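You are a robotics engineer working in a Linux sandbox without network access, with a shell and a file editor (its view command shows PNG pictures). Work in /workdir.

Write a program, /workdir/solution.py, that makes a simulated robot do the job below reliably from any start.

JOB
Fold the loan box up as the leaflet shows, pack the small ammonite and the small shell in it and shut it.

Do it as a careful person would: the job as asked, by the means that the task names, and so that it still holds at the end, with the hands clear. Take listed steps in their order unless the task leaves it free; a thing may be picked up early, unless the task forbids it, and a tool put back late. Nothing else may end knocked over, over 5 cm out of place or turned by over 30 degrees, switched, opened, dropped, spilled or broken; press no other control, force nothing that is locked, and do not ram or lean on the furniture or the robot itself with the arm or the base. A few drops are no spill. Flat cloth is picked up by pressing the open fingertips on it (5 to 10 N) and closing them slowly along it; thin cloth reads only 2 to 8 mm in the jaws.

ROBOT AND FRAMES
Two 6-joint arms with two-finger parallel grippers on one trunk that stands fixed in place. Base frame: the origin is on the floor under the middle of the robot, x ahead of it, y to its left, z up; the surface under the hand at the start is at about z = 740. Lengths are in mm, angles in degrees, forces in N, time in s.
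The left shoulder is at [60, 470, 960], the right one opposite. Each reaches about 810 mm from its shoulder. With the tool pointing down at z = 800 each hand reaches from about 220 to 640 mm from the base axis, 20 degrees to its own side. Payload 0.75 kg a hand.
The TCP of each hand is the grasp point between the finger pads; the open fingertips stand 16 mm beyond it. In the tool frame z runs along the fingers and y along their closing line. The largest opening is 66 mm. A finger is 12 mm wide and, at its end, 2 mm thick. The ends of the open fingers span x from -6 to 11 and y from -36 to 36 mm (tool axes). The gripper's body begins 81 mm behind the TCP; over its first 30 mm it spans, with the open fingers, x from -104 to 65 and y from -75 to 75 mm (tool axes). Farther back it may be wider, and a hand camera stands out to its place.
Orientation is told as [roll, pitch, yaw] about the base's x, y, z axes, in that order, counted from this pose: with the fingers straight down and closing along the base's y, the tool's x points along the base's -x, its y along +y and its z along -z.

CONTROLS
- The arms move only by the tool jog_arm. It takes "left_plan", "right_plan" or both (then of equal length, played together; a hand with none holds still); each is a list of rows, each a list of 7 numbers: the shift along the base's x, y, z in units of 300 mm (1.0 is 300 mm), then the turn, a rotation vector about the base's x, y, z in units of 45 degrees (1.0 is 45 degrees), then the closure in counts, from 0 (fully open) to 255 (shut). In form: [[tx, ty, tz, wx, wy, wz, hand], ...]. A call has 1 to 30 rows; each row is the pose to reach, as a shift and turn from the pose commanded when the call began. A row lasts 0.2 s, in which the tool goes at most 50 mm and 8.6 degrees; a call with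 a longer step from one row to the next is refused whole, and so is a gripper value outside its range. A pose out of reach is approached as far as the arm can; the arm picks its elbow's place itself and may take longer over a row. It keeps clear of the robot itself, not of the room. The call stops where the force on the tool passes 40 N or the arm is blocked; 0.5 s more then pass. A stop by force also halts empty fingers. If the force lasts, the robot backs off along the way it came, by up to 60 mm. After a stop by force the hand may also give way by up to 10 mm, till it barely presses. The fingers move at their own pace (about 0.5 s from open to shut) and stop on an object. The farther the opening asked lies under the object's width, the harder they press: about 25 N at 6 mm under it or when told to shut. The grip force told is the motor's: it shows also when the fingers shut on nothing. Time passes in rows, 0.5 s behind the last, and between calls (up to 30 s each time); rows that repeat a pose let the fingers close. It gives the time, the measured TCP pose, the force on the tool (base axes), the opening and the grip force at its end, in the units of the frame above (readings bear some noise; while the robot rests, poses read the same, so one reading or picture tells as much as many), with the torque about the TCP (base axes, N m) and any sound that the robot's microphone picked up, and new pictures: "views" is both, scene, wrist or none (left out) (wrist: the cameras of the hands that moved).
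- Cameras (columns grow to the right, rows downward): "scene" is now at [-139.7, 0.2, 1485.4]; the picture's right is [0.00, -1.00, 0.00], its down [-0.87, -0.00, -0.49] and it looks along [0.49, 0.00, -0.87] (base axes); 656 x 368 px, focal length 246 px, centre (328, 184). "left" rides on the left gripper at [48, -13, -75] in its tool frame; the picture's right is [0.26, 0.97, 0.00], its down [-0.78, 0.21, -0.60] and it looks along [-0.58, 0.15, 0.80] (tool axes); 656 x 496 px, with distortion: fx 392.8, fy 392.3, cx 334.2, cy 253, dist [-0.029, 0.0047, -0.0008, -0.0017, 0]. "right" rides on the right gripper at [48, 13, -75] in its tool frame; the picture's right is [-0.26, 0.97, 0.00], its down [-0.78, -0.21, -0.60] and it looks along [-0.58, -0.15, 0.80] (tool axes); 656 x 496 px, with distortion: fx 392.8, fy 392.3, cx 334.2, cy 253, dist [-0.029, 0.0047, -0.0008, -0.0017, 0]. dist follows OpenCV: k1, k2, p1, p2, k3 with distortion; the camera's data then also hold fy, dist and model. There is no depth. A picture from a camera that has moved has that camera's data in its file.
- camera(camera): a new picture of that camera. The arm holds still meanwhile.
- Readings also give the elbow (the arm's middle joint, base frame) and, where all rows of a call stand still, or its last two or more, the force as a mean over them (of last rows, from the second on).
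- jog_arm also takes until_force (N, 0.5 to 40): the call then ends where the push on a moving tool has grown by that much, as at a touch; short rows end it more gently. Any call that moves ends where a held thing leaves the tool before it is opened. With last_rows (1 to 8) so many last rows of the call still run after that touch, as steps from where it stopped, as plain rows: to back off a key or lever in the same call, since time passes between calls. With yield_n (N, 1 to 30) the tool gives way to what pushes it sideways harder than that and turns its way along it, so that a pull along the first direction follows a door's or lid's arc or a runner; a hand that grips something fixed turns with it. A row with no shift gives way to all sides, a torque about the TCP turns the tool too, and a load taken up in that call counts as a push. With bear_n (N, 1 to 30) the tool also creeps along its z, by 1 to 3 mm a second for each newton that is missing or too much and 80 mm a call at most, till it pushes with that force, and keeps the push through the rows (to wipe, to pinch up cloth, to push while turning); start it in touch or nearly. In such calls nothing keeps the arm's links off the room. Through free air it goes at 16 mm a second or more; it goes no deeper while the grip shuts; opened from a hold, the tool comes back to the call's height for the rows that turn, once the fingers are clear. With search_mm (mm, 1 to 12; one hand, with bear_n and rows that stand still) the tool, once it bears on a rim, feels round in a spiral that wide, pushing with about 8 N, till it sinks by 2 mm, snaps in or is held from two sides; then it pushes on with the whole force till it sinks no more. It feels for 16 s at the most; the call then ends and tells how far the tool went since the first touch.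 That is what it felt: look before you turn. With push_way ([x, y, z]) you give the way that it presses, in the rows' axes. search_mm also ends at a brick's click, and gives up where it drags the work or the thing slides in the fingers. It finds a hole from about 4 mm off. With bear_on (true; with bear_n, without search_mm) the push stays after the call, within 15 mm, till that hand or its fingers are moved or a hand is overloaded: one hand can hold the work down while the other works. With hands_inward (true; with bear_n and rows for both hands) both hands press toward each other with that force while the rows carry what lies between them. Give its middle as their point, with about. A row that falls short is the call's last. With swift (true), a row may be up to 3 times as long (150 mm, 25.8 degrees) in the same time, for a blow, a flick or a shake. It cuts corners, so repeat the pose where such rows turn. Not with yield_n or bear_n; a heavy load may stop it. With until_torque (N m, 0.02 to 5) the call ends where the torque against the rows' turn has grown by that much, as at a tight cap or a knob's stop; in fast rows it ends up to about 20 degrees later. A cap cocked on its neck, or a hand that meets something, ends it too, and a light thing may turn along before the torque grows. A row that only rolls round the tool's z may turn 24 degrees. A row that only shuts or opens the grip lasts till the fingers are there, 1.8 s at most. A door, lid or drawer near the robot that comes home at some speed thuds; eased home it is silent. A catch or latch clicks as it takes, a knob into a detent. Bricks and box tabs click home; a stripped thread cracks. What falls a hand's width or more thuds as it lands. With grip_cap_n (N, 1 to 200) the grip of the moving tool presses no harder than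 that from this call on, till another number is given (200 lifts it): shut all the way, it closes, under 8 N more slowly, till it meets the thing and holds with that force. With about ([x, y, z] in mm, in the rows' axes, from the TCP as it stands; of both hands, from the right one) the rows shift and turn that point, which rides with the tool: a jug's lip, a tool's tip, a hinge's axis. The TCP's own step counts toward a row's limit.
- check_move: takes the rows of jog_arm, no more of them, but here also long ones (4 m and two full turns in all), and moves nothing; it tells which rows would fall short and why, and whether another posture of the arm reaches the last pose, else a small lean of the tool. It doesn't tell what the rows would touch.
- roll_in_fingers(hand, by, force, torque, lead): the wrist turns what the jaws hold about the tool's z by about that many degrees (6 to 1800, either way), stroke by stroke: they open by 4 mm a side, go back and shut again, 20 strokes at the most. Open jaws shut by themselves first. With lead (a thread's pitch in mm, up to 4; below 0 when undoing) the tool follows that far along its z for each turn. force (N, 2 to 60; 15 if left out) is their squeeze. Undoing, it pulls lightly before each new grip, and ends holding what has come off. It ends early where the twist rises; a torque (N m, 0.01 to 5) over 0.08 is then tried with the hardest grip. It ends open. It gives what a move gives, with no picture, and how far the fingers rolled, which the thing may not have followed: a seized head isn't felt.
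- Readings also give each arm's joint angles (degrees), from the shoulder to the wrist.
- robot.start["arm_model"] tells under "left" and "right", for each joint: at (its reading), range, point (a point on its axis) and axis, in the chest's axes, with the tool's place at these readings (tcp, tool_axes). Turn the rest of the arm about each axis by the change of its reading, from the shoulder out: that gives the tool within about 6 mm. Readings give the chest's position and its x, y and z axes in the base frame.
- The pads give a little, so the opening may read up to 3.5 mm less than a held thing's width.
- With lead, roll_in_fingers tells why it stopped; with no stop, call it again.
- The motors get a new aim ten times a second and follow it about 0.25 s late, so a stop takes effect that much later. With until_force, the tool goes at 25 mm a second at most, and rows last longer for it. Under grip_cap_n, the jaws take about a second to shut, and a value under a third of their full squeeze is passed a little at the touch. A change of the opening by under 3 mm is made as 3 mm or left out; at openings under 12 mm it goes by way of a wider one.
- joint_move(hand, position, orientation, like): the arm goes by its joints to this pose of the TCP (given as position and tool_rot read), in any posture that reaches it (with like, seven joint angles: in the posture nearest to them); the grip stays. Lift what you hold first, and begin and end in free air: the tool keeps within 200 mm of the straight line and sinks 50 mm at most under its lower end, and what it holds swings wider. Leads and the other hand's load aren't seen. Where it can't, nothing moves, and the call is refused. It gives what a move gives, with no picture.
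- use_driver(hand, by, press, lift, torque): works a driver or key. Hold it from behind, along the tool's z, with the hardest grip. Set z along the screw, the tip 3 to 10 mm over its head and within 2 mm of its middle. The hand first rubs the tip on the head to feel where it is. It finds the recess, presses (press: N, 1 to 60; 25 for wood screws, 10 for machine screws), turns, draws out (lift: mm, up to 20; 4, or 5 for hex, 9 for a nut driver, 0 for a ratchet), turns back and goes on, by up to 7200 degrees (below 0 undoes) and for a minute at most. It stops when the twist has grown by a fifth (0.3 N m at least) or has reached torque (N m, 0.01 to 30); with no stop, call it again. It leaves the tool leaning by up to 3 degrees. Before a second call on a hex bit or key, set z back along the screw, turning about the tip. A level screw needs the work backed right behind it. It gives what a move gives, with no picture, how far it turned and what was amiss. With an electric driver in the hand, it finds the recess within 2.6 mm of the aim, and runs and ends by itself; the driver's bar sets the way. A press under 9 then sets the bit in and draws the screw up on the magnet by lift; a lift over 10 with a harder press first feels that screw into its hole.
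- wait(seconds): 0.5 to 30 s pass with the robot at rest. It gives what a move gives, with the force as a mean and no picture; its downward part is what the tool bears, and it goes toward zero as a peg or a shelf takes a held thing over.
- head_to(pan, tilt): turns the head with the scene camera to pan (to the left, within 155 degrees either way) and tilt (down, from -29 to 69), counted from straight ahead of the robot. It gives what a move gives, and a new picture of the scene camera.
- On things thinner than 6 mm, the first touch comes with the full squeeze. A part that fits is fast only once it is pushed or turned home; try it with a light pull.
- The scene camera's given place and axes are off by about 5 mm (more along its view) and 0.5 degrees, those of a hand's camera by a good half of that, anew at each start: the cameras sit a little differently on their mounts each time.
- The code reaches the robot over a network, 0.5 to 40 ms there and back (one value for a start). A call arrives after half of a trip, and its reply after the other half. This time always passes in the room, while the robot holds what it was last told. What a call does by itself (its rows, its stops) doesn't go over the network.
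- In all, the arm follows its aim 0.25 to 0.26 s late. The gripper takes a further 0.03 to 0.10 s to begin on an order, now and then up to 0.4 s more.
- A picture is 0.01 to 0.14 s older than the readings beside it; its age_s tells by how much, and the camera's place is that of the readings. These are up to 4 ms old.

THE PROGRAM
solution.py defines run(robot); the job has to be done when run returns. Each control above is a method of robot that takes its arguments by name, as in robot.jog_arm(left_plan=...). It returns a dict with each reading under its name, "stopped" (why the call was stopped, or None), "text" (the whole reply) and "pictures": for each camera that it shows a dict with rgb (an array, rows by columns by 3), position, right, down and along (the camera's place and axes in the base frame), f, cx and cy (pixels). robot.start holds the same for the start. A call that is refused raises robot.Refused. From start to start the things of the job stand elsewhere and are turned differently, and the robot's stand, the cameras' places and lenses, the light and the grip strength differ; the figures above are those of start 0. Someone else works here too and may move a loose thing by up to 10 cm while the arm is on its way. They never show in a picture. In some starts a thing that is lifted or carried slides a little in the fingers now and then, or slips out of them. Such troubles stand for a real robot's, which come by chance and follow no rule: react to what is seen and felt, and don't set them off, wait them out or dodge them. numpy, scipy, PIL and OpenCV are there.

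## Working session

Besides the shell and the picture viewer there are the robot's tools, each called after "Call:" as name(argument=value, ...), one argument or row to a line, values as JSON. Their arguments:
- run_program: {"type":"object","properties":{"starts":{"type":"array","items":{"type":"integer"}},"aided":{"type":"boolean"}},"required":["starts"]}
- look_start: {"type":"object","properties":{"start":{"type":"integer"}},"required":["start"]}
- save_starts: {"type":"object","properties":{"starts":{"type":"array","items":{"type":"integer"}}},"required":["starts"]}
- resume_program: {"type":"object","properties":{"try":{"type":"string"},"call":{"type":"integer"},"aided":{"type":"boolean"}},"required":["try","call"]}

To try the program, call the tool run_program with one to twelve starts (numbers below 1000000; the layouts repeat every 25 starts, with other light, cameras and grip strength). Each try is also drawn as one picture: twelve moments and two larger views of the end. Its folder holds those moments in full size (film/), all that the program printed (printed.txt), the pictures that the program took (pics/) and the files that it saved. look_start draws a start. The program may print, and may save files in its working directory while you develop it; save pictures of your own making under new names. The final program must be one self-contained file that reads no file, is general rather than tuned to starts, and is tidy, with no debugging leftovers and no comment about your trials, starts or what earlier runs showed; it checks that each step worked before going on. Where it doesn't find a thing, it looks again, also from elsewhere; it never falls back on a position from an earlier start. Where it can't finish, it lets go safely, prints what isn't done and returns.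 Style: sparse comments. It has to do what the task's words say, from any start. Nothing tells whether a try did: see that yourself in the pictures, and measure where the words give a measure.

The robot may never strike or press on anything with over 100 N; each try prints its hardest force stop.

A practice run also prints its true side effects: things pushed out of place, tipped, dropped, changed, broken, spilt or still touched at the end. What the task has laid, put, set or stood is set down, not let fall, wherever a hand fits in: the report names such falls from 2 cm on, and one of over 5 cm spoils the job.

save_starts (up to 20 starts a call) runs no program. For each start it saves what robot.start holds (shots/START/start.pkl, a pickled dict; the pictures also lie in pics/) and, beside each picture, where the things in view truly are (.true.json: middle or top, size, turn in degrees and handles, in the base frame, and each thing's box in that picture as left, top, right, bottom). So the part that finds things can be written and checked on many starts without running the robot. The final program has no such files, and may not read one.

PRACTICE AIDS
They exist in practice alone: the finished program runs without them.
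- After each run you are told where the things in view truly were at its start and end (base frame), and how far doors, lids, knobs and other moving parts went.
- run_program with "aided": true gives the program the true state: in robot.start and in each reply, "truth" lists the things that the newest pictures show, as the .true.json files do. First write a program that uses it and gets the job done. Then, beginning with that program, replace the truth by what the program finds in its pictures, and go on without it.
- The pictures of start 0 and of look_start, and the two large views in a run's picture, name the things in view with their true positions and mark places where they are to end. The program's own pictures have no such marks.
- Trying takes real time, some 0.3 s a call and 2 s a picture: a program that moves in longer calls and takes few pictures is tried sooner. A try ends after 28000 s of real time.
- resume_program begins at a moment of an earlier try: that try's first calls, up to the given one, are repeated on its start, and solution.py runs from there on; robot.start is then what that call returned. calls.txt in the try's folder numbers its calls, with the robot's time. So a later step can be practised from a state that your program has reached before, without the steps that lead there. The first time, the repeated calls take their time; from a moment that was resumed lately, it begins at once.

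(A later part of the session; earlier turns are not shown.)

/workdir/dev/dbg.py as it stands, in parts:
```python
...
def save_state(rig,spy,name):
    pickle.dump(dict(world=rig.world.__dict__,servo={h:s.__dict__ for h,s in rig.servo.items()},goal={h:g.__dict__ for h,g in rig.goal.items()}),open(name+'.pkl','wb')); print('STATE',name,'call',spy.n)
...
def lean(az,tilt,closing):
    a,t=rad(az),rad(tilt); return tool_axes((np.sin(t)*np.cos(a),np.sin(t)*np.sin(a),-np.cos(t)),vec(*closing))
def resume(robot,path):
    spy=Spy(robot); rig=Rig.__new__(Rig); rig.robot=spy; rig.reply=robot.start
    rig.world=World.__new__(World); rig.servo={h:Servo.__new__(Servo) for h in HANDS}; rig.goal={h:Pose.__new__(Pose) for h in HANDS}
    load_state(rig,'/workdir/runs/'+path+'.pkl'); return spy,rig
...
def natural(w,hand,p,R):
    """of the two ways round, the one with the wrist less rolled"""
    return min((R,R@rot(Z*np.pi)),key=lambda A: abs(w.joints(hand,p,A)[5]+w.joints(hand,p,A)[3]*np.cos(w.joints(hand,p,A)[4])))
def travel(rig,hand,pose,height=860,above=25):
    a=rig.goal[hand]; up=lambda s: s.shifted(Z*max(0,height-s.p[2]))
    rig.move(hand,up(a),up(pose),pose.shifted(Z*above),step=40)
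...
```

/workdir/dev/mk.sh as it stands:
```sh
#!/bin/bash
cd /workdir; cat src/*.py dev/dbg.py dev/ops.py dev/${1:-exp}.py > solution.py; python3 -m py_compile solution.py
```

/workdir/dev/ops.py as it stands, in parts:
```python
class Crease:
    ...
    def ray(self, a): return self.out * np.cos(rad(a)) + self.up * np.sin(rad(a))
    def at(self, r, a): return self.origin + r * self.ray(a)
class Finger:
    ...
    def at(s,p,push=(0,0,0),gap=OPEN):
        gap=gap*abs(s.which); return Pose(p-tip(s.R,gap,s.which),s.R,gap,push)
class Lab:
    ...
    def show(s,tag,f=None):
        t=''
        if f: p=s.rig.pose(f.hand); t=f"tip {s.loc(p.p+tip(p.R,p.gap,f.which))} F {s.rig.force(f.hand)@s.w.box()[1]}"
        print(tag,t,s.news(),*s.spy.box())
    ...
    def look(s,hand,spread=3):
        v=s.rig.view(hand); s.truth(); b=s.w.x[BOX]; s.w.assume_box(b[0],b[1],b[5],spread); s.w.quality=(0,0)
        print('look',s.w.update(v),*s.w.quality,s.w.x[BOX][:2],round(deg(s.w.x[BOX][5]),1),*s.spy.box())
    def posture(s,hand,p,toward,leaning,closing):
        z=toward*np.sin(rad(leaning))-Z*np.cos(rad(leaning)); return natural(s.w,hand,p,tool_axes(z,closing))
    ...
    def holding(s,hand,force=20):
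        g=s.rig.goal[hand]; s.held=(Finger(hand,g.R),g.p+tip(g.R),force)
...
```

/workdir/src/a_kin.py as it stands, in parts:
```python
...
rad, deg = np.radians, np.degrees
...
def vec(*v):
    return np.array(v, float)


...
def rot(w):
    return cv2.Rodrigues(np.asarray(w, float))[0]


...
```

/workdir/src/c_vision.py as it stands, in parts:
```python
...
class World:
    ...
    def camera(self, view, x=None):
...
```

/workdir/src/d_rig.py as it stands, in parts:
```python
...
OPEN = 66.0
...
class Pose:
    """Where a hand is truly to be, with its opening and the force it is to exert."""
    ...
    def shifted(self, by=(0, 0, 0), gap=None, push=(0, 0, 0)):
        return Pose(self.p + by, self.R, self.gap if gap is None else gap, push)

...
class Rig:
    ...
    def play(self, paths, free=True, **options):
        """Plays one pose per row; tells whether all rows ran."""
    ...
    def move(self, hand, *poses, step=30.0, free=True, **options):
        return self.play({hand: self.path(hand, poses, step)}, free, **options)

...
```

```bash
cd /workdir; cat src/c_vision.py; cat dev/fake.py dev/lib.py dev/cat.py dev/hull.py dev/calib.py dev/collect.py
```

```text
# ---------------------------------------------------------------- seeing

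class View:
    """One picture with the readings that belong to it."""

    def __init__(self, name, reply, readings):
        data = reply["pictures"][name]
        self.name = name
        self.rgb = data["rgb"].astype(np.float32)
        self.given = vec(*data["position"]), np.column_stack([data["right"], data["down"], data["along"]])
        self.focal = vec(data["f"], data.get("fy", data["f"]))
        self.centre = vec(data["cx"], data["cy"])
        self.dist = np.zeros(5) if data.get("dist") is None else vec(*data["dist"])
        self.q = inverse(name, *read_pose(readings, name)) if name in HANDS else None
        smooth = cv2.GaussianBlur(self.rgb, (0, 0), 1.0)
        self.warmth = (smooth[..., 0] - smooth[..., 2]) / (smooth.sum(2) + 30)
        dark = (smooth.max(2) < 0.33 * np.percentile(smooth.max(2), 90)) & (smooth[..., 0] - smooth[..., 2] < 22)
        size = 9 if name in HANDS else 3
        self.robot = cv2.dilate(cv2.morphologyEx(dark.astype(np.uint8), cv2.MORPH_OPEN, np.ones((size, size))),
                                np.ones((size - 2, size - 2))) > 0

    def pixels(self, local):
        depth = np.maximum(local[..., 2], 1e-3)
        x, y = np.clip(local[..., 0] / depth, -2, 2), np.clip(local[..., 1] / depth, -2, 2)
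        k1, k2, p1, p2, k3 = self.dist
        r = x * x + y * y
        g = 1 + r * (k1 + r * (k2 + r * k3))
        bent = np.stack([x * g + 2 * p1 * x * y + p2 * (r + 2 * x * x),
                         y * g + 2 * p2 * x * y + p1 * (r + 2 * y * y)], -1)
        return np.where(local[..., 2:] > 10, bent * self.focal + self.centre, -1e4)

    def project(self, camera, points):
        return self.pixels((points - camera[0]) @ camera[1])

    def sample(self, image, at, outside=np.nan):
        return map_coordinates(image, [at[..., 1], at[..., 0]], order=1, cval=outside)


class Map:
    """A view laid flat on a level plane: rows run along x, columns along y."""

    def __init__(self, view, camera, low, high, step, height=TABLE):
        self.low, self.step = vec(*low), step
        x, y = np.meshgrid(np.arange(low[0], high[0], step), np.arange(low[1], high[1], step), indexing="ij")
        self.points = np.stack([x, y, np.full_like(x, height)], -1)
        at = view.project(camera, self.points).astype(np.float32)

        def lay(image):
            return cv2.remap(image, at[..., 0], at[..., 1], cv2.INTER_LINEAR)

        self.rgb, self.warmth = lay(view.rgb), lay(view.warmth)
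        self.seen = lay((~view.robot).astype(np.float32)) > 0.99

    def cell(self, points):
        return ((np.asarray(points)[..., :2] - self.low) / self.step)[..., ::-1]

    def fill(self, polygons):
        mask = np.zeros(self.seen.shape, np.uint8)
        for polygon in polygons:
            cv2.fillPoly(mask, [np.round(self.cell(polygon) * 16).astype(np.int32)], 1, shift=4)
        return mask > 0

    def card(self):
        """+1 where it is warm like card, -1 where it is grey like the mat, 0 where the robot hides it."""
        values = self.warmth[self.seen]
        if values.size < 50:
            return np.zeros(self.seen.shape, np.float32)
        scaled = np.clip((values + 0.1) * 640, 0, 255).astype(np.uint8)
        split = cv2.threshold(scaled, 0, 1, cv2.THRESH_OTSU)[0] / 640 - 0.1
        return (np.clip((self.warmth - split) / 0.02, -1, 1) * self.seen).astype(np.float32)


def match_blank(flat, yaws):
    """The flat blank's best (score, x, y, yaw) in a map; a blank in full view scores 1."""
    half = int(320 / flat.step)
    image = cv2.copyMakeBorder(flat.card(), half, half, half, half, cv2.BORDER_CONSTANT)
    best = (-np.inf, 0, 0, 0)
    for yaw in yaws:
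        shape = np.zeros((2 * half + 1,) * 2, np.uint8)
        for panel in PANELS.values():
            corners = (panel.outline @ rot(Z * yaw).T)[:, 1::-1] / flat.step + half
            cv2.fillPoly(shape, [np.round(corners * 16).astype(np.int32)], 1, shift=4)
        disc = cv2.getStructuringElement(cv2.MORPH_ELLIPSE, (int(24 / flat.step) * 2 + 1,) * 2)
        ring, core = cv2.dilate(shape, disc) - shape, cv2.erode(shape, disc)
        pattern = shape - 0.8 * core - ring
        _, score, _, at = cv2.minMaxLoc(cv2.matchTemplate(image, pattern.astype(np.float32), cv2.TM_CCORR))
        best = max(best, (score / np.abs(pattern).sum(), *(flat.low + vec(at[1], at[0]) * flat.step), yaw))
    return best


# The state: errors of each arm (joints, foot, camera mount), of the scene camera, the box's pose, its hinges,
# and a small error of the camera that is new for each picture.
SLOT = {"left": slice(0, 18), "right": slice(18, 36), "scene": slice(36, 42)}
BOX, FOLDS, SHAKE = slice(42, 48), slice(48, 48 + len(HINGES)), slice(48 + len(HINGES), 54 + len(HINGES))
ARM_SPREAD = np.r_[rad([1.2, 0.5, 0.5, 3, 3, 2]), 7, 4, 2, rad([0.3, 0.3, 0.01]), 2, 2, 2.5, rad([0.4, 0.4, 0.8])]
SCENE_SPREAD = np.r_[4, 4, 8, rad([0.5, 0.5, 0.5])]
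SHAKE_SPREAD = np.r_[0.25, 0.25, 0.25, rad([0.06, 0.06, 0.06])]


class World:
    """Keeps one estimate of where the arms, the cameras and the box truly are, and refines it with each picture."""

    def __init__(self, start):
        self.x = np.zeros(SHAKE.stop)
        self.x[BOX.start + 2] = TABLE + CARD / 2
        box = np.r_[300, 300, 0.1, rad([0.03, 0.03, 90])]
        self.P = np.diag(np.r_[ARM_SPREAD, ARM_SPREAD, SCENE_SPREAD, box, np.full(len(HINGES), 1e-3), SHAKE_SPREAD] ** 2)
        self.mount = {}
        for hand in HANDS:
            (p, R), (eye, axes) = read_pose(start, hand), View(hand, start, start).given
            self.mount[hand] = (eye - p) @ R, rot(rotvec(R.T @ axes))

    def tool(self, hand, q, x=None):
        c = (self.x if x is None else x)[SLOT[hand]]
        p, R = forward(hand, q + c[:6])
        lean = rot(c[9:12])
        return shoulder(hand) + c[6:9] + lean @ (p - shoulder(hand)), lean @ R

    def joints(self, hand, p, R):
        c = self.x[SLOT[hand]]
        lean = rot(c[9:12])
        return inverse(hand, shoulder(hand) + (p - shoulder(hand) - c[6:9]) @ lean, lean.T @ R) - c[:6]

    def camera(self, view, x=None):
        x = self.x if x is None else x
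        eye, axes = view.given
        if view.name in HANDS:
            p, R = self.tool(view.name, view.q, x)
            eye, axes = p + R @ self.mount[view.name][0], R @ self.mount[view.name][1]
        error = x[SLOT[view.name]][-6:] + x[SHAKE]
        return eye + axes @ error[:3], axes @ rot(error[3:])

    def box(self, x=None):
        b = (self.x if x is None else x)[BOX]
        return b[:3].copy(), rot(vec(b[3], b[4], 0)) @ rot(Z * b[5])

    def angles(self, x=None):
        return dict(zip(HINGES, (self.x if x is None else x)[FOLDS]))

    def angle(self, name):
        return deg(self.angles()[name])

    def frames(self, x=None):
        return panel_frames(self.angles(x), *self.box(x))

    def assume(self, index, value, spread):
        self.x[index] = value
        self.P[index, :] = self.P[:, index] = 0
        self.P[index, index] = spread ** 2

    def assume_box(self, x, y, yaw, spread=10.0):
        for i, value, s in ((0, x, spread), (1, y, spread), (5, yaw, spread / 150)):
            self.assume(BOX.start + i, value, s)

    def assume_fold(self, name, angle, spread):
        self.assume(FOLDS.start + HINGES.index(name), rad(angle), rad(spread))

    def rim(self, x, eye):
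        """The visible points on the cut edges: their panel, place on the flat blank and outward normal there."""
        frames, owner, spots, normals = self.frames(x), [], [], []
        for i, (name, (R, t)) in enumerate(frames.items()):
            panel = PANELS[name]
            owner += [i] * len(panel.rim)
            spots.append(panel.rim + Z * CARD / 2 * np.sign((eye - t) @ R[:, 2]))
            normals.append(panel.rim_normals)
        owner, spots, normals = np.array(owner), np.vstack(spots), np.vstack(normals)
        shown = ~hidden(self.place(x, owner, spots), owner, eye, frames)
        return owner[shown], spots[shown], normals[shown]

    def place(self, x, owner, spots):
        R, t = map(np.array, zip(*self.frames(x).values()))
        return np.einsum("nij,nj->ni", R[owner], spots) + t[owner]

    def edges(self, view, x, image, reach):
        """Looks across each visible cut edge for the step from card to something darker."""
        camera = self.camera(view, x)
        owner, spots, normals = self.rim(x, camera[0])
        at, along, out = (view.project(camera, self.place(x, owner, spots + d))
                          for d in (0, np.cross(Z, normals) * 0.5, normals * 0.5))
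        across = (along - at)[:, ::-1] * (1, -1)
        across /= np.linalg.norm(across, axis=1, keepdims=True) + 1e-9
        across *= np.sign(((out - at) * across).sum(1))[:, None]
        steps = np.arange(-reach - 1, reach + 1.01, 0.5)
        profile = view.sample(image, at[:, None] + across[:, None] * steps[:, None])
        clear = np.isfinite(profile[:, len(steps) // 2 - 2:len(steps) // 2 + 3]).all(1)
        drop = np.nan_to_num(profile[:, :-4] - profile[:, 4:])
        k, n = np.clip(drop.argmax(1), 1, drop.shape[1] - 2), np.arange(len(at))
        a, b, c = drop[n, k - 1], drop[n, k], drop[n, k + 1]
        offset = steps[k + 2] + 0.5 * np.clip(0.5 * (a - c) / np.minimum(a - 2 * b + c, -1e-6), -1, 1)
        found = b > 12
        return owner[found], spots[found], (at + across * offset[:, None])[found], across[found], clear.sum()

    def solve(self, view, x, owner, spots, at, across, scale):
        """Robust Gauss-Newton steps on the distances of the model's points from the lines seen."""
        def misfit(x):
            return ((view.project(self.camera(view, x), self.place(x, owner, spots)) - at) * across).sum(1)

        prior = np.linalg.inv(self.P)
        loose = [i for i in range(FOLDS.start, FOLDS.stop) if self.P[i, i] > 2e-6]
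        step = np.minimum(np.sqrt(np.diag(self.P)) * 1e-2, 1e-4)
        r, J = misfit(x), np.zeros((len(at), len(x)))
        for i in np.r_[SLOT[view.name], BOX, loose, SHAKE].astype(int):
            J[:, i] = (misfit(x + np.eye(len(x))[i] * step[i]) - r) / step[i]
        change = np.zeros(len(x))
        for _ in range(6):
            weight = 1 / (1 + ((r + J @ change) / scale) ** 2) / (2 * scale) ** 2
            information = prior + J.T @ (J * weight[:, None])
            change = -np.linalg.solve(information, J.T @ (weight * r) + prior @ (x - self.x))
        return x + change, information, r + J @ change

    def align(self, view):
        """A first fit of a view of the flat blank that may be some centimetres off."""
        x, y, _, _, _, yaw = self.x[BOX]
        flat = Map(view, self.camera(view), (x - 340, y - 340), (x + 340, y + 340), 4.0)
        _, x, y, yaw = match_blank(flat, yaw + rad(np.arange(-9, 10, 3)))
        spots = np.array([(a, b, 0) for a in (-100, 0, 100) for b in (-150, 0, 150)], float)
        at = view.project(self.camera(view), vec(x, y, TABLE) + spots @ rot(Z * yaw).T)
        shown = (np.abs(at - view.centre) < view.centre * 1.3).all(1)
        spots, at, x = np.repeat(spots[shown], 2, 0), np.repeat(at[shown], 2, 0), self.x
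        for _ in range(2):
            x = self.solve(view, x, np.zeros(len(at), int), spots, at, np.tile(np.eye(2), (len(at) // 2, 1)), 4.0)[0]
        return x

    def update(self, view, rough=False):
        """Takes a picture into the estimate if the box's edges fit it; tells whether they did."""
        x = self.align(view) if rough else self.x
        warm, red = (np.where(view.robot, np.nan, image) for image in (600 * view.warmth, view.rgb[..., 0]))
        size = 1.0 if view.name in HANDS else 0.4
        for image, reach, scale in ((warm, 24, 5), (warm, 12, 2.5), (red, 6, 1), (red, 3, 0.5), (red, 3, 0.4)):
            *found, expected = self.edges(view, x, image, max(2, round(reach * size)))
            if len(found[0]) < 25:
                return False
            x, information, r = self.solve(view, x, *found, max(scale * size, 0.4))
        self.quality = (np.abs(r) < 1).sum(), expected
        if (np.abs(r) < 1).sum() < max(40, 0.55 * expected):
            return False
        self.x, self.P = x, np.linalg.inv(information)
        for i, spread in zip(range(SHAKE.start, SHAKE.stop), SHAKE_SPREAD):
            self.assume(i, 0, spread)
        return True


# dry run of solution.py against an ideal robot, to catch slips of the pen
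import sys,pickle,runpy,os,numpy as np
os.makedirs('/tmp/dry',exist_ok=True); os.chdir('/tmp/dry')
G=runpy.run_path('/workdir/solution.py')
from scipy.spatial.transform import Rotation
class Refused(Exception): pass
class Fake:
    Refused=Refused
    def __init__(s,start): s.start=start; s.r=dict(start); s.r['stopped']=None; s.r['text']=''; s.aim={}
    def jog_arm(s,**kw):
        s.r=dict(s.r)
        for h in ('left','right'):
            if h+'_plan' in kw:
                rows=np.array(kw[h+'_plan']); d=np.diff(np.vstack([np.zeros(7),rows]),axis=0)
                assert len(rows)<=30 and (np.linalg.norm(d[:,:3],axis=1)*300<50.01).all()
                p,R=G['read_pose'](s.r,h); p=p+rows[-1,:3]*300; R=G['rot'](np.radians(rows[-1,3:6]*45))@R
                s.r[h+'_position']=list(p); s.r[h+'_tool_rot']=list(Rotation.from_matrix(R@G['DOWN']).as_euler('xyz',degrees=True)); s.r[h+'_finger_gap']=66*(1-rows[-1,6]/255)
        return s.r
    def __getattr__(s,n): return lambda **kw: {**s.r,'pictures':s.start['pictures']}
st=pickle.load(open('/workdir/shots/%s/start.pkl'%(sys.argv[1] if len(sys.argv)>1 else 1),'rb'))
import json,glob
st['truth']=[t for f in glob.glob('/workdir/shots/%s/pics/*.true.json'%(sys.argv[1] if len(sys.argv)>1 else 1)) for t in json.load(open(f))['things']]
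G['run'](Fake(st))
import glob,pickle,time,json,os,sys
for f in sorted(glob.glob('/workdir/src/*.py')): exec(compile(open(f).read(),f,'exec'))
np.set_printoptions(precision=2,suppress=True,linewidth=200)
TRUE=np.load('/workdir/dev/truepose.npy')
import sys,cv2,numpy as np
ims=[cv2.imread(p) for p in sys.argv[2:]]
n=int(sys.argv[1]); h=max(i.shape[0] for i in ims); w=max(i.shape[1] for i in ims)
ims=[cv2.copyMakeBorder(i,0,h-i.shape[0],0,w-i.shape[1],cv2.BORDER_CONSTANT) for i in ims]
while len(ims)%n: ims.append(np.zeros_like(ims[0]))
cv2.imwrite('/workdir/m.png',np.vstack([np.hstack(ims[i:i+n]) for i in range(0,len(ims),n)]))
exec(open('/workdir/dev/lib.py').read())
x,P=pickle.load(open('dev/cal1.pkl','rb')); print(x[BOX][:3],deg(x[BOX][5]),TRUE[1])
V=pickle.load(open('runs/020_start1/hull.pkl','rb'))
g=np.stack(np.meshgrid(np.arange(-120,90,2.),np.arange(-100,100,2.),np.arange(-230,24,2.),indexing='ij'),-1)
vote=np.zeros(g.shape[:3],int)
for rgb,cam,f,c,d,p,R in V:
    v=View.__new__(View); v.focal,v.centre,v.dist=f,c,d
    at=v.project(cam,p+g@R.T); s=cv2.GaussianBlur(rgb.astype(np.float32),(0,0),.8)
    light=((s.max(2)>135)|(s[...,0]-s[...,2]>25)|(s[...,2]-s[...,0]>32)).astype(np.float32)
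    vote+=v.sample(light,at,0)>0.5
solid=vote<1
ims=[]
for ax in (0,1,2):
    m=solid[:,:,55:].sum(ax) if ax==2 else solid.sum(ax); m=cv2.resize(np.clip((m>0)*90+m*5,0,255).astype(np.uint8).T,None,fx=5,fy=5,interpolation=cv2.INTER_NEAREST); ims.append(cv2.copyMakeBorder(m,0,640-m.shape[0],0,10,cv2.BORDER_CONSTANT,value=128))
top=cv2.cvtColor(np.hstack(ims),cv2.COLOR_GRAY2BGR)
for z in range(-200,21,20): cv2.line(top,(0,(z+230)*5//2),(1040,(z+230)*5//2),(0,90,0)); cv2.putText(top,str(z),(2,(z+230)*5//2),0,.45,(0,255,255))
for y in range(-80,81,20): cv2.line(top,((y+100)*5//2,0),((y+100)*5//2,640),(0,90,0)); cv2.putText(top,str(y),((y+100)*5//2,630),0,.45,(0,255,255))
for x in range(-100,81,20): cv2.line(top,(510+(x+120)*5//2,0),(510+(x+120)*5//2,640),(0,90,0)); cv2.putText(top,str(x),(510+(x+120)*5//2,630),0,.45,(0,255,255))
cv2.imwrite('m.png',top)from mosaic import *
np.set_printoptions(precision=2,suppress=True,linewidth=200)
C=pickle.load(open('dev/bacams.pkl','rb'))
def data(st,h):
    T=np.load('dev/truepose.npy')[st]; L=pickle.load(open(f'runs/004_start{st}/log.pkl','rb')); D=[]
    for c,(s,k),e in C:
        r=L[k]
        if s!=st or r['tag']!=h or e>.15: continue
        R=Rz(T[2]); pc=R@c['position']+[T[0],T[1],742]; Rc=R@np.stack([c['right'],c['down'],c['along']],1)
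        g=r['pictures'][h]; p,Rr=np.array(r[h+'_position']),rpy2R(r[h+'_tool_rot'])
        q=ik(h,p,Rr); D.append(dict(q=q,dq=q-qread(L[k-1],h),pc=pc,Rc=Rc,mp=Rr.T@(g['position']-p),mR=Rr.T@np.stack([g['right'],g['down'],g['along']],1),qc=ik(h,*r['cmd'][h]),tq=np.array(r[h+'_contact_force'])))
    return D
def grav(h,q):
    p,R,O,A=fk(h,q,True); g=np.array([0,0,-9.81e-3])
    ms=[(.8,(O[1]+O[2])/2,2),(.75,(O[2]+O[3])/2,3),(.9,O[3]+R@[-15,0,90],6)]
    return np.array([sum(A[j]@np.cross(c-O[j],m*g) for m,c,n in ms if j<n) for j in range(6)])
if __name__=='__main__':
  for st in(1,8):
    for h in SIDE:
        D=data(st,h); mp=np.mean([d['mp'] for d in D],0); mR=Rot.from_matrix([d['mR'] for d in D]).mean().as_matrix()
        for d in D: d['g']=grav(h,d['q'])
        if st==1: print(mp,Rot.from_matrix(mR).as_rotvec().round(4).tolist())
        for name,use in(('off',()),('off+g',('g',)),('off+g+sg',('g','sg')),('off+g+dir',('g','dir')),('off+sin',('sin',)),('all',('g','sg','dir','sin'))):
            def res(x,out=False):
                o=[]
                for d in D:
                    dq=x[:6]+('g' in use)*x[12:18]*d['g']+('sg' in use)*x[18:24]*np.tanh(d['g']/.05)+('dir' in use)*x[24:30]*np.sign(d['dq'])+('sin' in use)*(x[30:36]*np.sin(d['q'])+x[36:42]*np.cos(d['q']))
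                    p,R=fk(h,d['q']+np.radians(dq)); Rt=d['Rc']@(mR@Rot.from_rotvec(np.radians(x[6:9])).as_matrix()).T; pt=d['pc']-Rt@(mp+x[9:12])
                    o.append([*(pt-p),*np.degrees(Rot.from_matrix(Rt@R.T).as_rotvec())])
                o=np.array(o)
                return o if out else np.r_[(o*[1,1,1,3,3,3]).ravel(),x*.1]
            if not use: print(st,h,len(D),'raw',np.sqrt((res(np.zeros(42),True)**2).mean(0)))
            x=least_squares(res,np.zeros(42),loss='soft_l1').x; print('  ',name,np.sqrt((res(x,True)**2).mean(0)),x[:6],x[6:12] if name=='all' else '',*[x[12+6*i:18+6*i] for i,u in enumerate(('g','sg','dir','sin','sin')) if u in use])
CAMP={'left':np.array([47.7,-12.3,-74.4]),'right':np.array([47.6,12.6,-74.9])}
CAMA={'left':np.array([-0.5765,0.153,0.8026]),'right':np.array([-0.5765,-0.152,0.8026])}
def tiltR(az,tilt,yaw):
    az=np.radians(az); return Rot.from_rotvec(np.radians(tilt)*np.array([np.sin(az),-np.cos(az),0])).as_matrix()@Rz(np.radians(yaw))@R0
def okq(q): return q is not None and abs(q[3])<2.6 and 0.3<q[4]<2.1 and abs(q[5])<2.9 and q[1]<1.15 and q[2]>0.4
def run(robot):
    b=B(robot); rng=np.random.default_rng(1); log=[]
    def rec(tag):
        r=dict(b.last); r['tag']=tag; r['cmd']=dict(b.cmd); log.append(r)
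    rec('start')
    box=[t for t in robot.start['truth'] if t['name']=='loan box'][0]['centre']
    park={'left':([280,330,1000],rpy2R([0,0,0])),'right':([280,-400,1000],rpy2R([0,0,0]))}
    b.move(**park,views='both'); rec('park')
    for h in('right','left'):
        n=0
        while n<22:
            R=tiltR(SIDE[h]*rng.uniform(20,130),rng.uniform(0,45),rng.uniform(-110,110)+SIDE[h]*40)
            tgt=np.array(box)+[rng.uniform(-30,30),rng.uniform(-100,50),0]
            a=R@(CAMA[h]+[0.15,0,0.1]); a/=np.linalg.norm(a)
            if a[2]>-0.65: continue
            p=tgt-a*rng.uniform(170,330)-R@CAMP[h]
            if not(790<p[2]<1020 and 290<p[0]<480): continue
            p0,Rc=b.cmd[h]; w=Rot.from_matrix(R@Rc.T).as_rotvec()
            qs=[ik(h,p0+(p-p0)*t,Rot.from_rotvec(w*t).as_matrix()@Rc) for t in np.linspace(0,1,12)]
            if not all(map(okq,qs)) or np.abs(np.diff(qs,axis=0)).max()>0.5: continue
            if (p-R[:,2]*120)[0]<290 and p[2]<880: continue
            b.move(**{h:(p,R,0)},views='wrist'); rec(h); n+=1
        b.move(**{h:([380,-100*SIDE[h],900],rpy2R([0,0,0]))})
        for g in(0,60,120,180,255):
            b.move(**{h:(*b.cmd[h],g)},hold=4,views='wrist'); rec(h+'grip')
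        b.move(**{h:(*park[h],0)})
    pickle.dump(log,open('log.pkl','wb'))
```

```bash
cd /workdir; ls runs; ls runs/029_start1 runs/029_start1/pics runs/029_start1/film; cat runs/029_start1/printed.txt; python3 -c "
import json
d=json.load(open('shots/1/pics/000_scene.true.json'))
print(type(d))
for t in (d if isinstance(d,list) else d.get('things',d)): print(t)
" | cut -c1-420
```

```text
003_start0
004_start1
004_start8
005_start1
006_start1
007_start1
008_start1
009_start1
010_start1
011_start1
012_start1
013_start1
014_start1
015_start1
016_start1
017_start1
018_start1
019_start1
020_start1
021_start1
022_start1
023_start1
024_start1
025_start1
026_start1
027_start1
028_start1
029_start1
runs/029_start1:
a.pkl
c.pkl
calls.txt
d.pkl
film
film.png
pics
printed.txt
solution.py

runs/029_start1/film:
00_429s.png
01_429s.png
02_456s.png
03_456s.png
04_456s.png
05_483s.png
06_483s.png
07_508s.png
08_508s.png
09_508s.png
10_514s.png
11_514s.png

runs/029_start1/pics:
239_left.json
239_left.png
253_left.json
253_left.png
257_left.json
257_left.png
262_left.json
262_left.png
269_left.json
269_left.png
gap 2.2 grip tip [  -0.7 -105.7   37.1] F [ 1.  -1.1  0.6] rback ear=88 lback ear=88 rside=83 lside=76 inner wall=10 rfront ear=84 lfront ear=87 front wall=46 wall top=3 [368.0, -4.0, 741.0] -177.0 0
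gap 2.5 35 tip [ -1.1 -99.1  43.2] F [ 1.2 -1.7  2.7] inner wall=16 front wall=55 wall top=16 [368.0, -4.0, 741.0] -177.0 0
gap 2.8 70 tip [ -0.8 -97.4  43.8] F [ 2.  -4.   4.6] inner wall=19 front wall=56 wall top=47 [368.0, -4.0, 741.0] -177.0 0
rest tip [   0.6 -103.   113.7] F [-0.4  0.2 -2.9] inner wall=14 front wall=42 wall top=25 [368.0, -4.0, 741.0] -177.0 0
look True 211 350 [368.6  -6.9] 183.1 [368.0, -4.0, 741.0] -177.0 0
STATE a call 13
up tip [ -1.5 -41.7  73.4] F [ 2.7 -4.5  4.8] inner wall=16 front wall=58 wall top=27 [368.0, -4.0, 741.0] -177.0 0
roof tip [  0.1 -17.1  76.7] F [ 8.1 -5.9 25.7] rside=81 lside=78 inner wall=14 rfront ear=130 lfront ear=111 front wall=94 wall top=50 [368.0, -4.0, 741.0] -177.0 0
gap 44.0 44 tip [  0.1 -17.3  70.6] F [ 6.  -6.8 25.3] rside=80 lside=77 inner wall=13 lfront ear=123 front wall=96 wall top=57 [368.0, -4.0, 741.0] -177.0 0
gap 36.3 36 tip [ -0.4 -19.7  61.8] F [ 5.1 -2.6 24.1] rside=76 lside=74 inner wall=10 lfront ear=137 front wall=100 wall top=59 [368.0, -4.0, 741.0] -177.0 0
gap 36.6 28 tip [ -0.3 -18.5  58.5] F [ 5.2 -4.3 26. ] rside=74 inner wall=19 lfront ear=138 wall top=52 [368.0, -4.0, 741.0] -177.0 0
gap 33.2 20 tip [ -0.3 -18.5  56.7] F [ 7.4 -7.8 30.3] lside=75 inner wall=31 lfront ear=140 wall top=44 [368.0, -4.0, 741.0] -177.0 0
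gap 25.7 squeeze tip [  0.3 -20.7  56.6] F [ 1.2  6.8 23.7] rside=75 inner wall=26 lfront ear=141 wall top=49 [368.0, -4.0, 741.0] -177.0 0
gap 13.0 squeeze tip [  0.1 -31.   55.1] F [-0.7  7.1 22.3] lside=76 inner wall=22 lfront ear=142 front wall=99 wall top=54 [368.0, -4.0, 741.0] -177.0 0
gap 0.0 squeeze tip [ -0.5 -40.7  54.2] F [-2.4  6.8 23. ] rside=76 lside=77 inner wall=21 lfront ear=143 wall top=55 [368.0, -4.0, 741.0] -177.0 0
STATE c call 25
open tip [  0.1 -26.5  57.4] F [ 0.9  5.8 22.1] rside=77 inner wall=23 lfront ear=130 front wall=82 wall top=70 [368.0, -4.0, 741.0] -177.0 0
look False 120 263 [368.6  -6.9] 183.1 [369.0, -4.0, 741.0] -177.0 0
end  rside=79 lside=76 inner wall=16 lfront ear=87 front wall=57 wall top=35 [369.0, -4.0, 741.0] -177.0 0
STATE d call 28
<class 'dict'>
{'name': 'loan box', 'centre': [360.0, -92.0, 741.0], 'size': [163.0, 138.0, 3.0], 'yaw': -170.0, 'tilt': 0, 'foot_top_z': [740.0, 743.0], 'box': [346, 200, 388, 238]}
{'name': 'small ammonite', 'centre': [420.0, 243.0, 751.0], 'size': [48.0, 43.0, 23.0], 'yaw': -99.0, 'tilt': 0, 'foot_top_z': [740.0, 763.0], 'box': [281, 194, 293, 204]}
{'name': 'loan box inside', 'top': [360.0, -94.0, 743.0], 'size': [136.0, 101.0], 'yaw': -170.0}
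{'name': 'small shell', 'centre': [359.0, 117.0, 751.0], 'size': [49.0, 44.0, 23.0], 'yaw': 174.0, 'tilt': 0, 'foot_top_z': [740.0, 763.0], 'box': [308, 207, 320, 219]}
{'name': 'loan box right side', 'centre': [255.0, -110.0, 741.0], 'moves': 'turns', 'axis': [-0.17, 0.98, 0.0], 'pivot': [279.0, -106.0, 741.0], 'now': -0.0, 'shut_open': [90.0, 0.0], 'box': [353, 235, 391, 250]}
{'name': 'loan box back wall', 'centre': [376.0, -184.0, 741.0], 'moves': 'turns', 'axis': [-0.98, -0.17, 0.0], 'pivot': [372.0, -160.0, 741.0], 'now': -0.0, 'shut_open': [90.0, 0.0], 'box': [379, 199, 401, 235]}
{'name': 'loan box front wall', 'centre': [343.0, 1.0, 741.0], 'moves': 'turns', 'axis': [0.98, 0.17, 0.0], 'pivot': [348.0, -24.0, 741.0], 'now': -0.0, 'shut_open': [90.0, 0.0], 'box': [334, 202, 352, 239]}
{'name': 'loan box right back ear', 'centre': [271.0, -202.0, 741.0], 'handles': [[279.0, -222.0, 741.0]], 'moves': 'turns', 'axis': [-0.98, -0.17, 0.0], 'pivot': [266.0, -175.0, 741.0], 'now': 0.0, 'shut_open': [90.0, 0.0], 'box': [388, 235, 405, 247]}
{'name': 'loan box wall top', 'centre': [339.0, 28.0, 741.0], 'moves': 'turns', 'axis': [0.98, 0.17, 0.0], 'pivot': [339.0, 24.0, 741.0], 'now': -0.0, 'shut_open': [90.0, 0.0], 'box': [333, 204, 339, 238]}
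{'name': 'loan box right front ear', 'centre': [239.0, -17.0, 741.0], 'handles': [[239.0, 6.0, 741.0]], 'moves': 'turns', 'axis': [0.98, 0.17, 0.0], 'pivot': [243.0, -46.0, 741.0], 'now': -0.0, 'shut_open': [90.0, 0.0], 'box': [337, 238, 355, 250]}
{'name': 'loan box left side', 'centre': [464.0, -73.0, 741.0], 'moves': 'turns', 'axis': [0.17, -0.98, 0.0], 'pivot': [440.0, -78.0, 741.0], 'now': -0.0, 'shut_open': [90.0, 0.0], 'box': [345, 191, 377, 202]}
{'name': 'loan box inner wall', 'centre': [334.0, 55.0, 741.0], 'handles': [[331.0, 71.0, 741.0]], 'moves': 'turns', 'axis': [0.98, 0.17, 0.0], 'pivot': [338.0, 31.0, 741.0], 'now': 0.0, 'shut_open': [90.0, 0.0], 'box': [322, 204, 337, 238]}
{'name': 'loan box left back ear', 'centre': [480.0, -165.0, 741.0], 'handles': [[474.0, -188.0, 741.0]], 'moves': 'turns', 'axis': [-0.98, -0.17, 0.0], 'pivot': [476.0, -138.0, 741.0], 'now': 0.0, 'shut_open': [90.0, 0.0], 'box': [375, 191, 390, 200]}
{'name': 'loan box left front ear', 'centre': [448.0, 20.0, 741.0], 'handles': [[434.0, 41.0, 741.0]], 'moves': 'turns', 'axis': [0.98, 0.17, 0.0], 'pivot': [453.0, -9.0, 741.0], 'now': -0.0, 'shut_open': [90.0, 0.0], 'box': [332, 194, 347, 203]}
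{'name': 'loan box lid', 'centre': [391.0, -271.0, 741.0], 'moves': 'turns', 'axis': [-0.98, -0.17, 0.0], 'pivot': [380.0, -208.0, 741.0], 'now': 0.0, 'shut_open': [90.0, 0.0], 'box': [390, 198, 433, 233]}
{'name': 'loan box right lid wing', 'centre': [298.0, -291.0, 741.0], 'handles': [[285.0, -305.0, 741.0]], 'moves': 'turns', 'axis': [-0.17, 0.98, 0.0], 'pivot': [315.0, -285.0, 741.0], 'now': 0.0, 'shut_open': [90.0, 0.0], 'box': [402, 230, 432, 242]}
```

View /workdir/runs/029_start1/film.png

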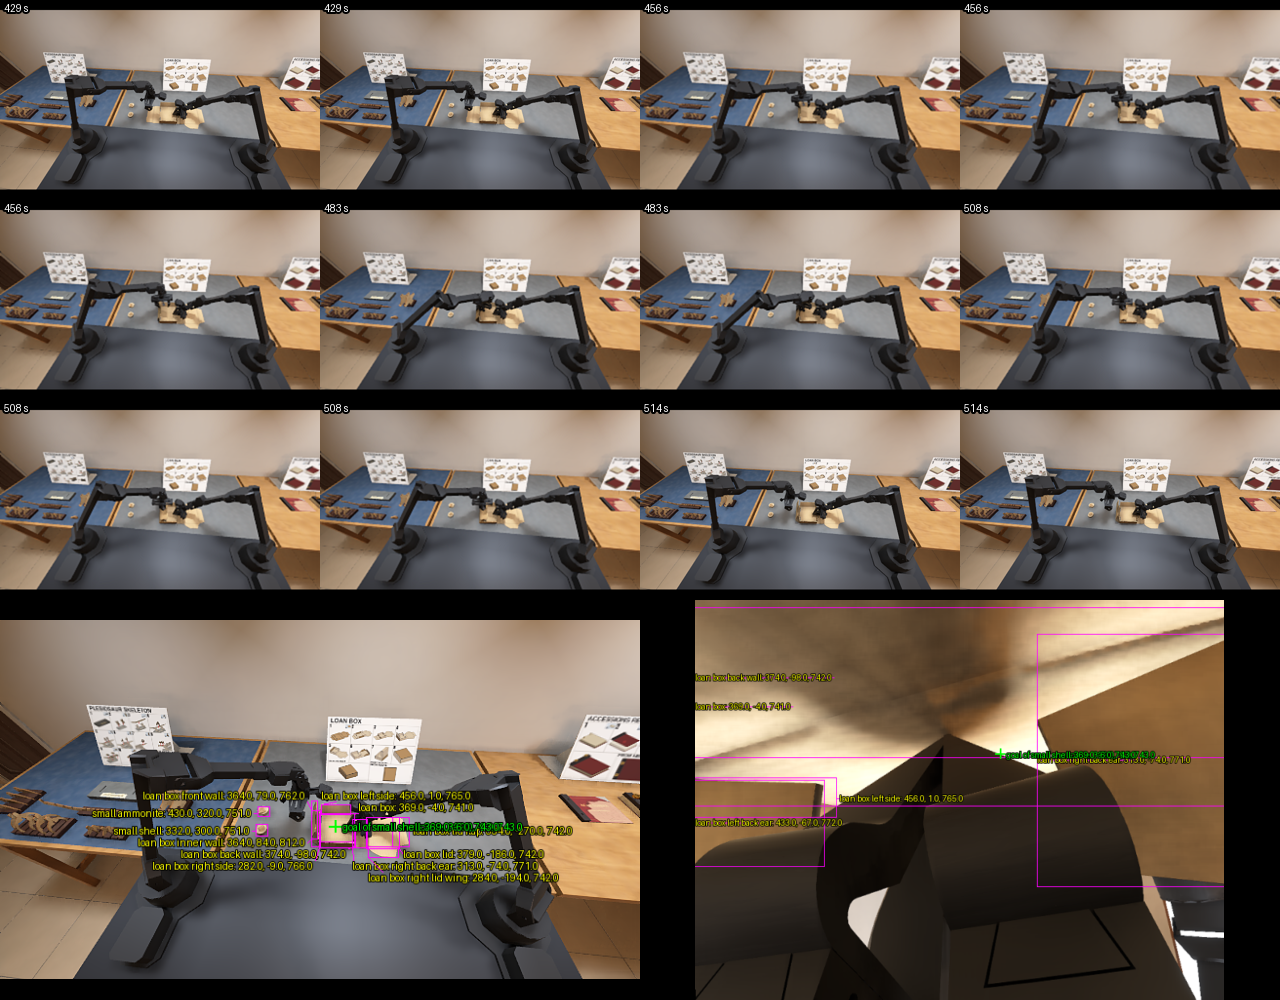

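```bash
cd /workdir; python3 dev/cat.py 2 runs/029_start1/pics/239_left.png runs/029_start1/pics/253_left.png runs/029_start1/pics/257_left.png runs/029_start1/pics/269_left.png; python3 -c "
import json
d=json.load(open('shots/1/pics/000_scene.true.json'))
for t in d['things'][18:]: print(t)
print([k for k in d])
" | cut -c1-420
```

```text
['time_s', 'things']
```

View /workdir/m.png

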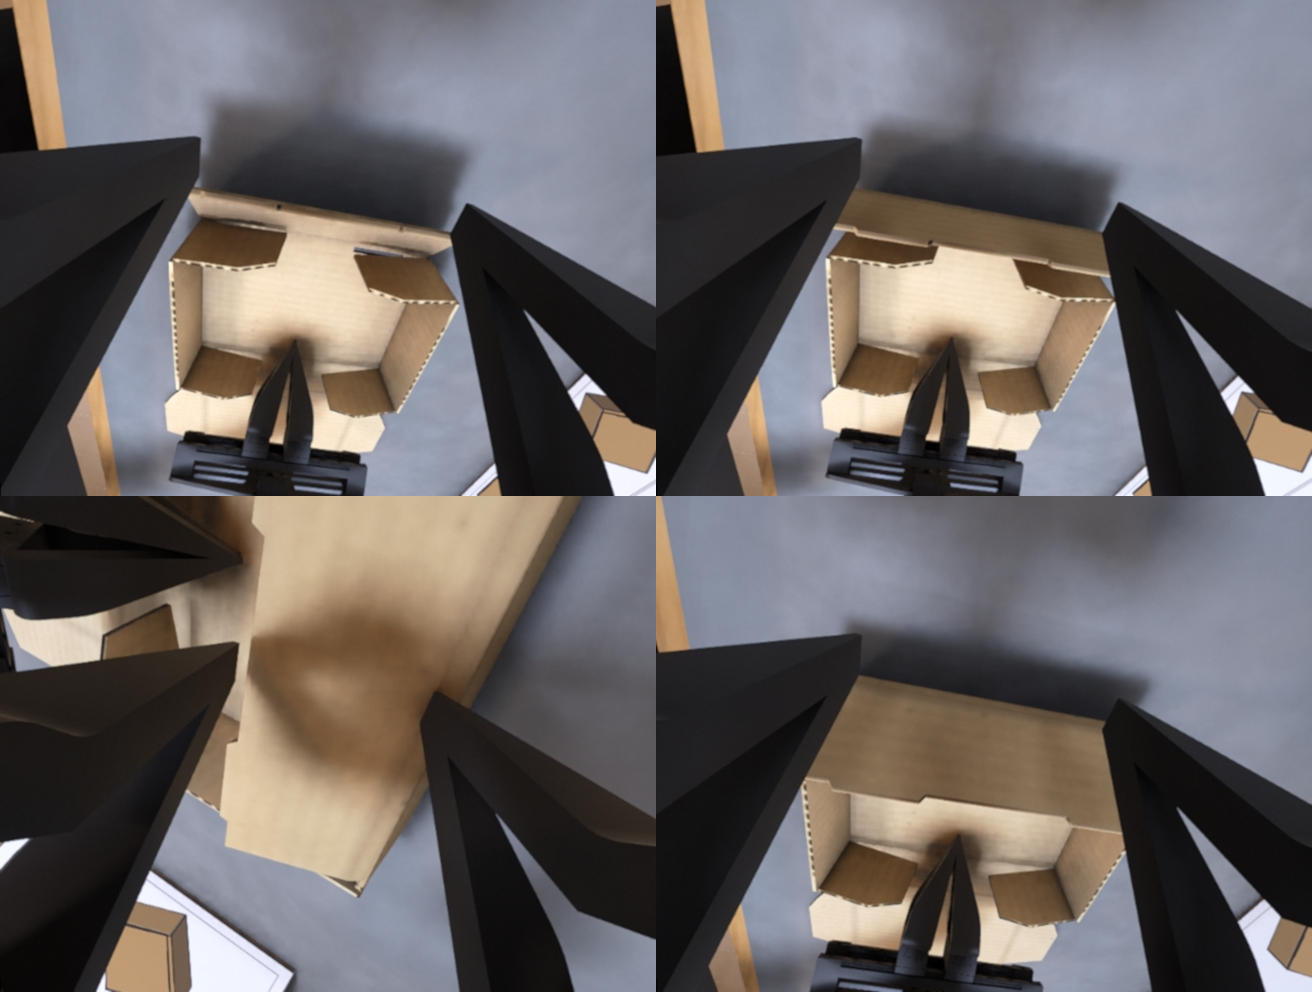

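```bash
cd /workdir; cat > dev/exp.py <<'EOF'
def run(robot):
    spy,rig=resume(robot,'029_start1/a'); w=rig.world; L=Lab(spy,rig); h='left'; L.holding('right',22)
    view=Pose((345,130,870),natural(w,'left',vec(345,130,870),lean(-85,0,X)))
    c=Crease(w,'front'); R0=L.posture(h,c.origin,X,0,c.out)
    def roof(a,beta,force=0,tilt=25,outer=None,rho=34):
        top=min(beta*.75,90); way=lambda b: c.ray(a+b)
        p=c.at(49.1,a)+6.7*way(top)+rho*way(beta)-1.5*way(beta+90)
        gap=OPEN if outer is None else min(OPEN,(outer-(p-c.origin)@c.out)/np.cos(rad(tilt)))
        return Finger(h,rot(-c.axis*rad(tilt))@R0,-c.out).at(p,force*(way(beta+90) if a+beta<180 else -Z),gap)
    f=Finger(h,R0,-c.out)
    travel(rig,h,roof(36,22),870,0)
    rig.move(h,*[roof(a,45,2) for a in range(45,88,10)],step=10,free=False); L.show('up',f)
    rig.move(h,roof(88,60,3,20),roof(88,75,3,12),step=8,free=False); L.show(75,f); spy.camera(camera='left')
    for b,tilt,outer in ((90,8,22),(105,8,12),(120,6,5),(132,3,3)):
        rig.move(h,roof(88,b,3,tilt,outer,36),step=5,free=False); print('gap',rig.reply['left_finger_gap'],end=' '); L.show(b,f)
    spy.camera(camera='left'); save_state(rig,spy,'c')
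    def down(z,gap,force=3): return Finger(h,R0,c.out).at(c.origin+c.out*2+Z*z,-Z*force,gap)
    for z,gap in ((22,30),(20,22),(18,14)):
        rig.play({h:[down(z,gap)]*3},free=False); print('gap',rig.reply['left_finger_gap'],end=' '); L.show(z,f)
    rig.play({h:[down(18,9).shifted(gap=0,push=-2*Z)]*4},free=False); print('gap',rig.reply['left_finger_gap'],end=' '); L.show('squeeze',f)
    rig.play({h:[rig.goal[h].shifted(gap=30)]*4},free=False); L.show('open',f)
    rig.move(h,rig.goal[h].shifted(Z*60),view); L.look(h); L.show('end')
    save_state(rig,spy,'d')
EOF
dev/mk.sh && python3 dev/fake.py | tail -3
```

```text
look False 0 0 [368.6  -6.9] 183.1 [360.0, -92.0, 741.0] -170.0 0
end   [360.0, -92.0, 741.0] -170.0 0
STATE d call 16
```

Call:
resume_program(
  try="029_start1",
  call=209,
  aided=true,
)

```text
start 1: the program ran to its end; ended at 514 s after 16 calls; force stops 0; side effects: loan box is still touched; picture: runs/030_start1/film.png
truly, at the start (base frame, mm): loan box middle [360.0, -92.0, 741.0], turned -170.0 degrees; small ammonite middle [420.0, 243.0, 751.0], turned -99.0 degrees; loan box inside top [360.0, -94.0, 743.0], turned -170.0 degrees; small shell middle [359.0, 117.0, 751.0], turned 174.0 degrees; loan box right side middle [255.0, -110.0, 741.0], turned to -0.0 degrees (shut 90.0, open 0.0); loan box back wall middle [376.0, -184.0, 741.0], turned to -0.0 degrees (shut 90.0, open 0.0); loan box front wall middle [343.0, 1.0, 741.0], turned to -0.0 degrees (shut 90.0, open 0.0); loan box right back ear middle [271.0, -202.0, 741.0], turned to 0.0 degrees (shut 90.0, open 0.0); loan box wall top middle [339.0, 28.0, 741.0], turned to -0.0 degrees (shut 90.0, open 0.0); loan box right front ear middle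 [239.0, -17.0, 741.0], turned to -0.0 degrees (shut 90.0, open 0.0); loan box left side middle [464.0, -73.0, 741.0], turned to -0.0 degrees (shut 90.0, open 0.0); loan box inner wall middle [334.0, 55.0, 741.0], turned to 0.0 degrees (shut 90.0, open 0.0); loan box left back ear middle [480.0, -165.0, 741.0], turned to 0.0 degrees (shut 90.0, open 0.0); loan box left front ear middle [448.0, 20.0, 741.0], turned to -0.0 degrees (shut 90.0, open 0.0); loan box lid middle [391.0, -271.0, 741.0], turned to 0.0 degrees (shut 90.0, open 0.0); loan box right lid wing middle [298.0, -291.0, 741.0], turned to 0.0 degrees (shut 90.0, open 0.0)
truly, at the end (base frame, mm): loan box middle [369.0, -4.0, 741.0], turned -177.0 degrees; small ammonite middle [430.0, 320.0, 751.0], turned -99.0 degrees; loan box inside top [369.0, -6.0, 743.0], turned -177.0 degrees; small shell middle [332.0, 300.0, 751.0], turned 176.0 degrees; loan box back wall middle [374.0, -98.0, 742.0], turned to 0.0 degrees (shut 90.0, open 0.0); loan box right back ear middle [316.0, -74.0, 768.0], turned to 88.2 degrees (shut 90.0, open 0.0); loan box left back ear middle [433.0, -67.0, 772.0], turned to 88.3 degrees (shut 90.0, open 0.0); loan box inner wall middle [364.0, 77.0, 801.0], turned to 64.8 degrees (shut 90.0, open 0.0); loan box right side middle [285.0, -9.0, 766.0], turned to 85.0 degrees (shut 90.0, open 0.0); loan box wall top middle [363.0, 96.0, 783.0], turned to 28.3 degrees (shut 90.0, open 0.0); loan box left side middle [456.0, 1.0, 765.0], turned to 76.3 degrees (shut 90.0, open 0.0); loan box front wall middle [364.0, 80.0, 761.0], turned to 51.3 degrees (shut 90.0, open 0.0); loan box lid middle [379.0, -186.0, 742.0], turned to -0.0 degrees (shut 90.0, open 0.0); loan box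 right lid wing middle [284.0, -195.0, 742.0], turned to 0.1 degrees (shut 90.0, open 0.0); loan box left lid wing middle [474.0, -184.0, 742.0], turned to 0.1 degrees (shut 90.0, open 0.0); loan box lid flap middle [384.0, -270.0, 742.0], turned to 0.1 degrees (shut 90.0, open 0.0)
truly, parts that move: loan box right side turns from 90 (shut) to 0 (open) degrees: -0 at the start, -0 to 87.6 on the way, 85 at the end; loan box back wall turns from 90 (shut) to 0 (open) degrees: -0 at the start, -0 to -0 on the way, 0 at the end; loan box front wall turns from 90 (shut) to 0 (open) degrees: -0 at the start, -0 to 92.3 on the way, 51.3 at the end; loan box right back ear turns from 90 (shut) to 0 (open) degrees: 0 at the start, 0 to 88.3 on the way, 88.2 at the end; loan box wall top turns from 90 (shut) to 0 (open) degrees: -0 at the start, -0 to 57.5 on the way, 28.3 at the end; loan box right front ear turns from 90 (shut) to 0 (open) degrees: -0 at the start, -0 to 95.2 on the way, 95.2 at the end; loan box left side turns from 90 (shut) to 0 (open) degrees: -0 at the start, -0 to 87.6 on the way, 76.3 at the end; loan box inner wall turns from 90 (shut) to 0 (open) degrees: 0 at the start, 0 to 121.7 on the way, 64.8 at the end
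up tip [ -1.  -49.9  80.5] F [ 2.1 -2.8  1.2] rback ear=88 lback ear=88 rside=82 lside=76 inner wall=20 rfront ear=88 lfront ear=88 front wall=83 wall top=32 [368.0, -4.0, 741.0] -177.0 0
75 tip [ -1.2 -31.6  66. ] F [ 1.4 -2.8  3.4] lside=78 inner wall=30 rfront ear=95 lfront ear=102 front wall=91 wall top=42 [368.0, -4.0, 741.0] -177.0 0
gap 62.9 90 tip [ -1.  -28.1  57.3] F [ 3.  -4.8  5. ] lside=81 inner wall=36 lfront ear=106 front wall=92 wall top=47 [368.0, -4.0, 741.0] -177.0 0
gap 51.5 105 tip [ -1.2 -28.4  50.9] F [ 5.4 -9.1 12.7] rside=83 lside=84 inner wall=46 wall top=48 [368.0, -4.0, 741.0] -177.0 0
gap 42.8 120 tip [ -2.7 -27.1  45.2] F [ 4.9 -7.5 15.1] rside=84 lside=85 inner wall=66 lfront ear=104 front wall=91 wall top=38 [368.0, -4.0, 741.0] -177.0 0
gap 37.2 132 tip [ -2.6 -34.4  31.4] F [ 1.1 -1.7  4.9] rside=85 lside=84 inner wall=85 lfront ear=93 front wall=90 wall top=44 [368.0, -4.0, 741.0] -177.0 0
STATE c call 9
gap 31.0 22 tip [ -2.7 -39.3  26.9] F [ 2.7 -3.5  7.8] lside=85 inner wall=95 front wall=91 [368.0, -4.0, 741.0] -177.0 0
gap 23.2 20 tip [ -2.3 -47.7  25.8] F [-0.6  1.   2.4] rside=86 lside=86 inner wall=106 front wall=90 wall top=45 [368.0, -4.0, 741.0] -177.0 0
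gap 15.2 18 tip [ -2.5 -55.3  24.5] F [ 1.4 -0.2  2.6] rside=87 lside=87 inner wall=115 wall top=50 [368.0, -4.0, 741.0] -177.0 0
gap 8.1 squeeze tip [ -2.8 -62.   23.8] F [-1.3  1.2  3.8] rside=88 lside=88 inner wall=122 front wall=91 wall top=58 [368.0, -4.0, 741.0] -177.0 0
open tip [ -3.1 -49.1  23.6] F [-1.4  2.   1.3] inner wall=108 front wall=89 wall top=46 [369.0, -4.0, 741.0] -177.0 0
look False 124 263 [368.6  -6.9] 183.1 [369.0, -4.0, 741.0] -177.0 0
end  rside=85 lside=76 inner wall=65 front wall=51 wall top=28 [369.0, -4.0, 741.0] -177.0 0
STATE d call 16
```

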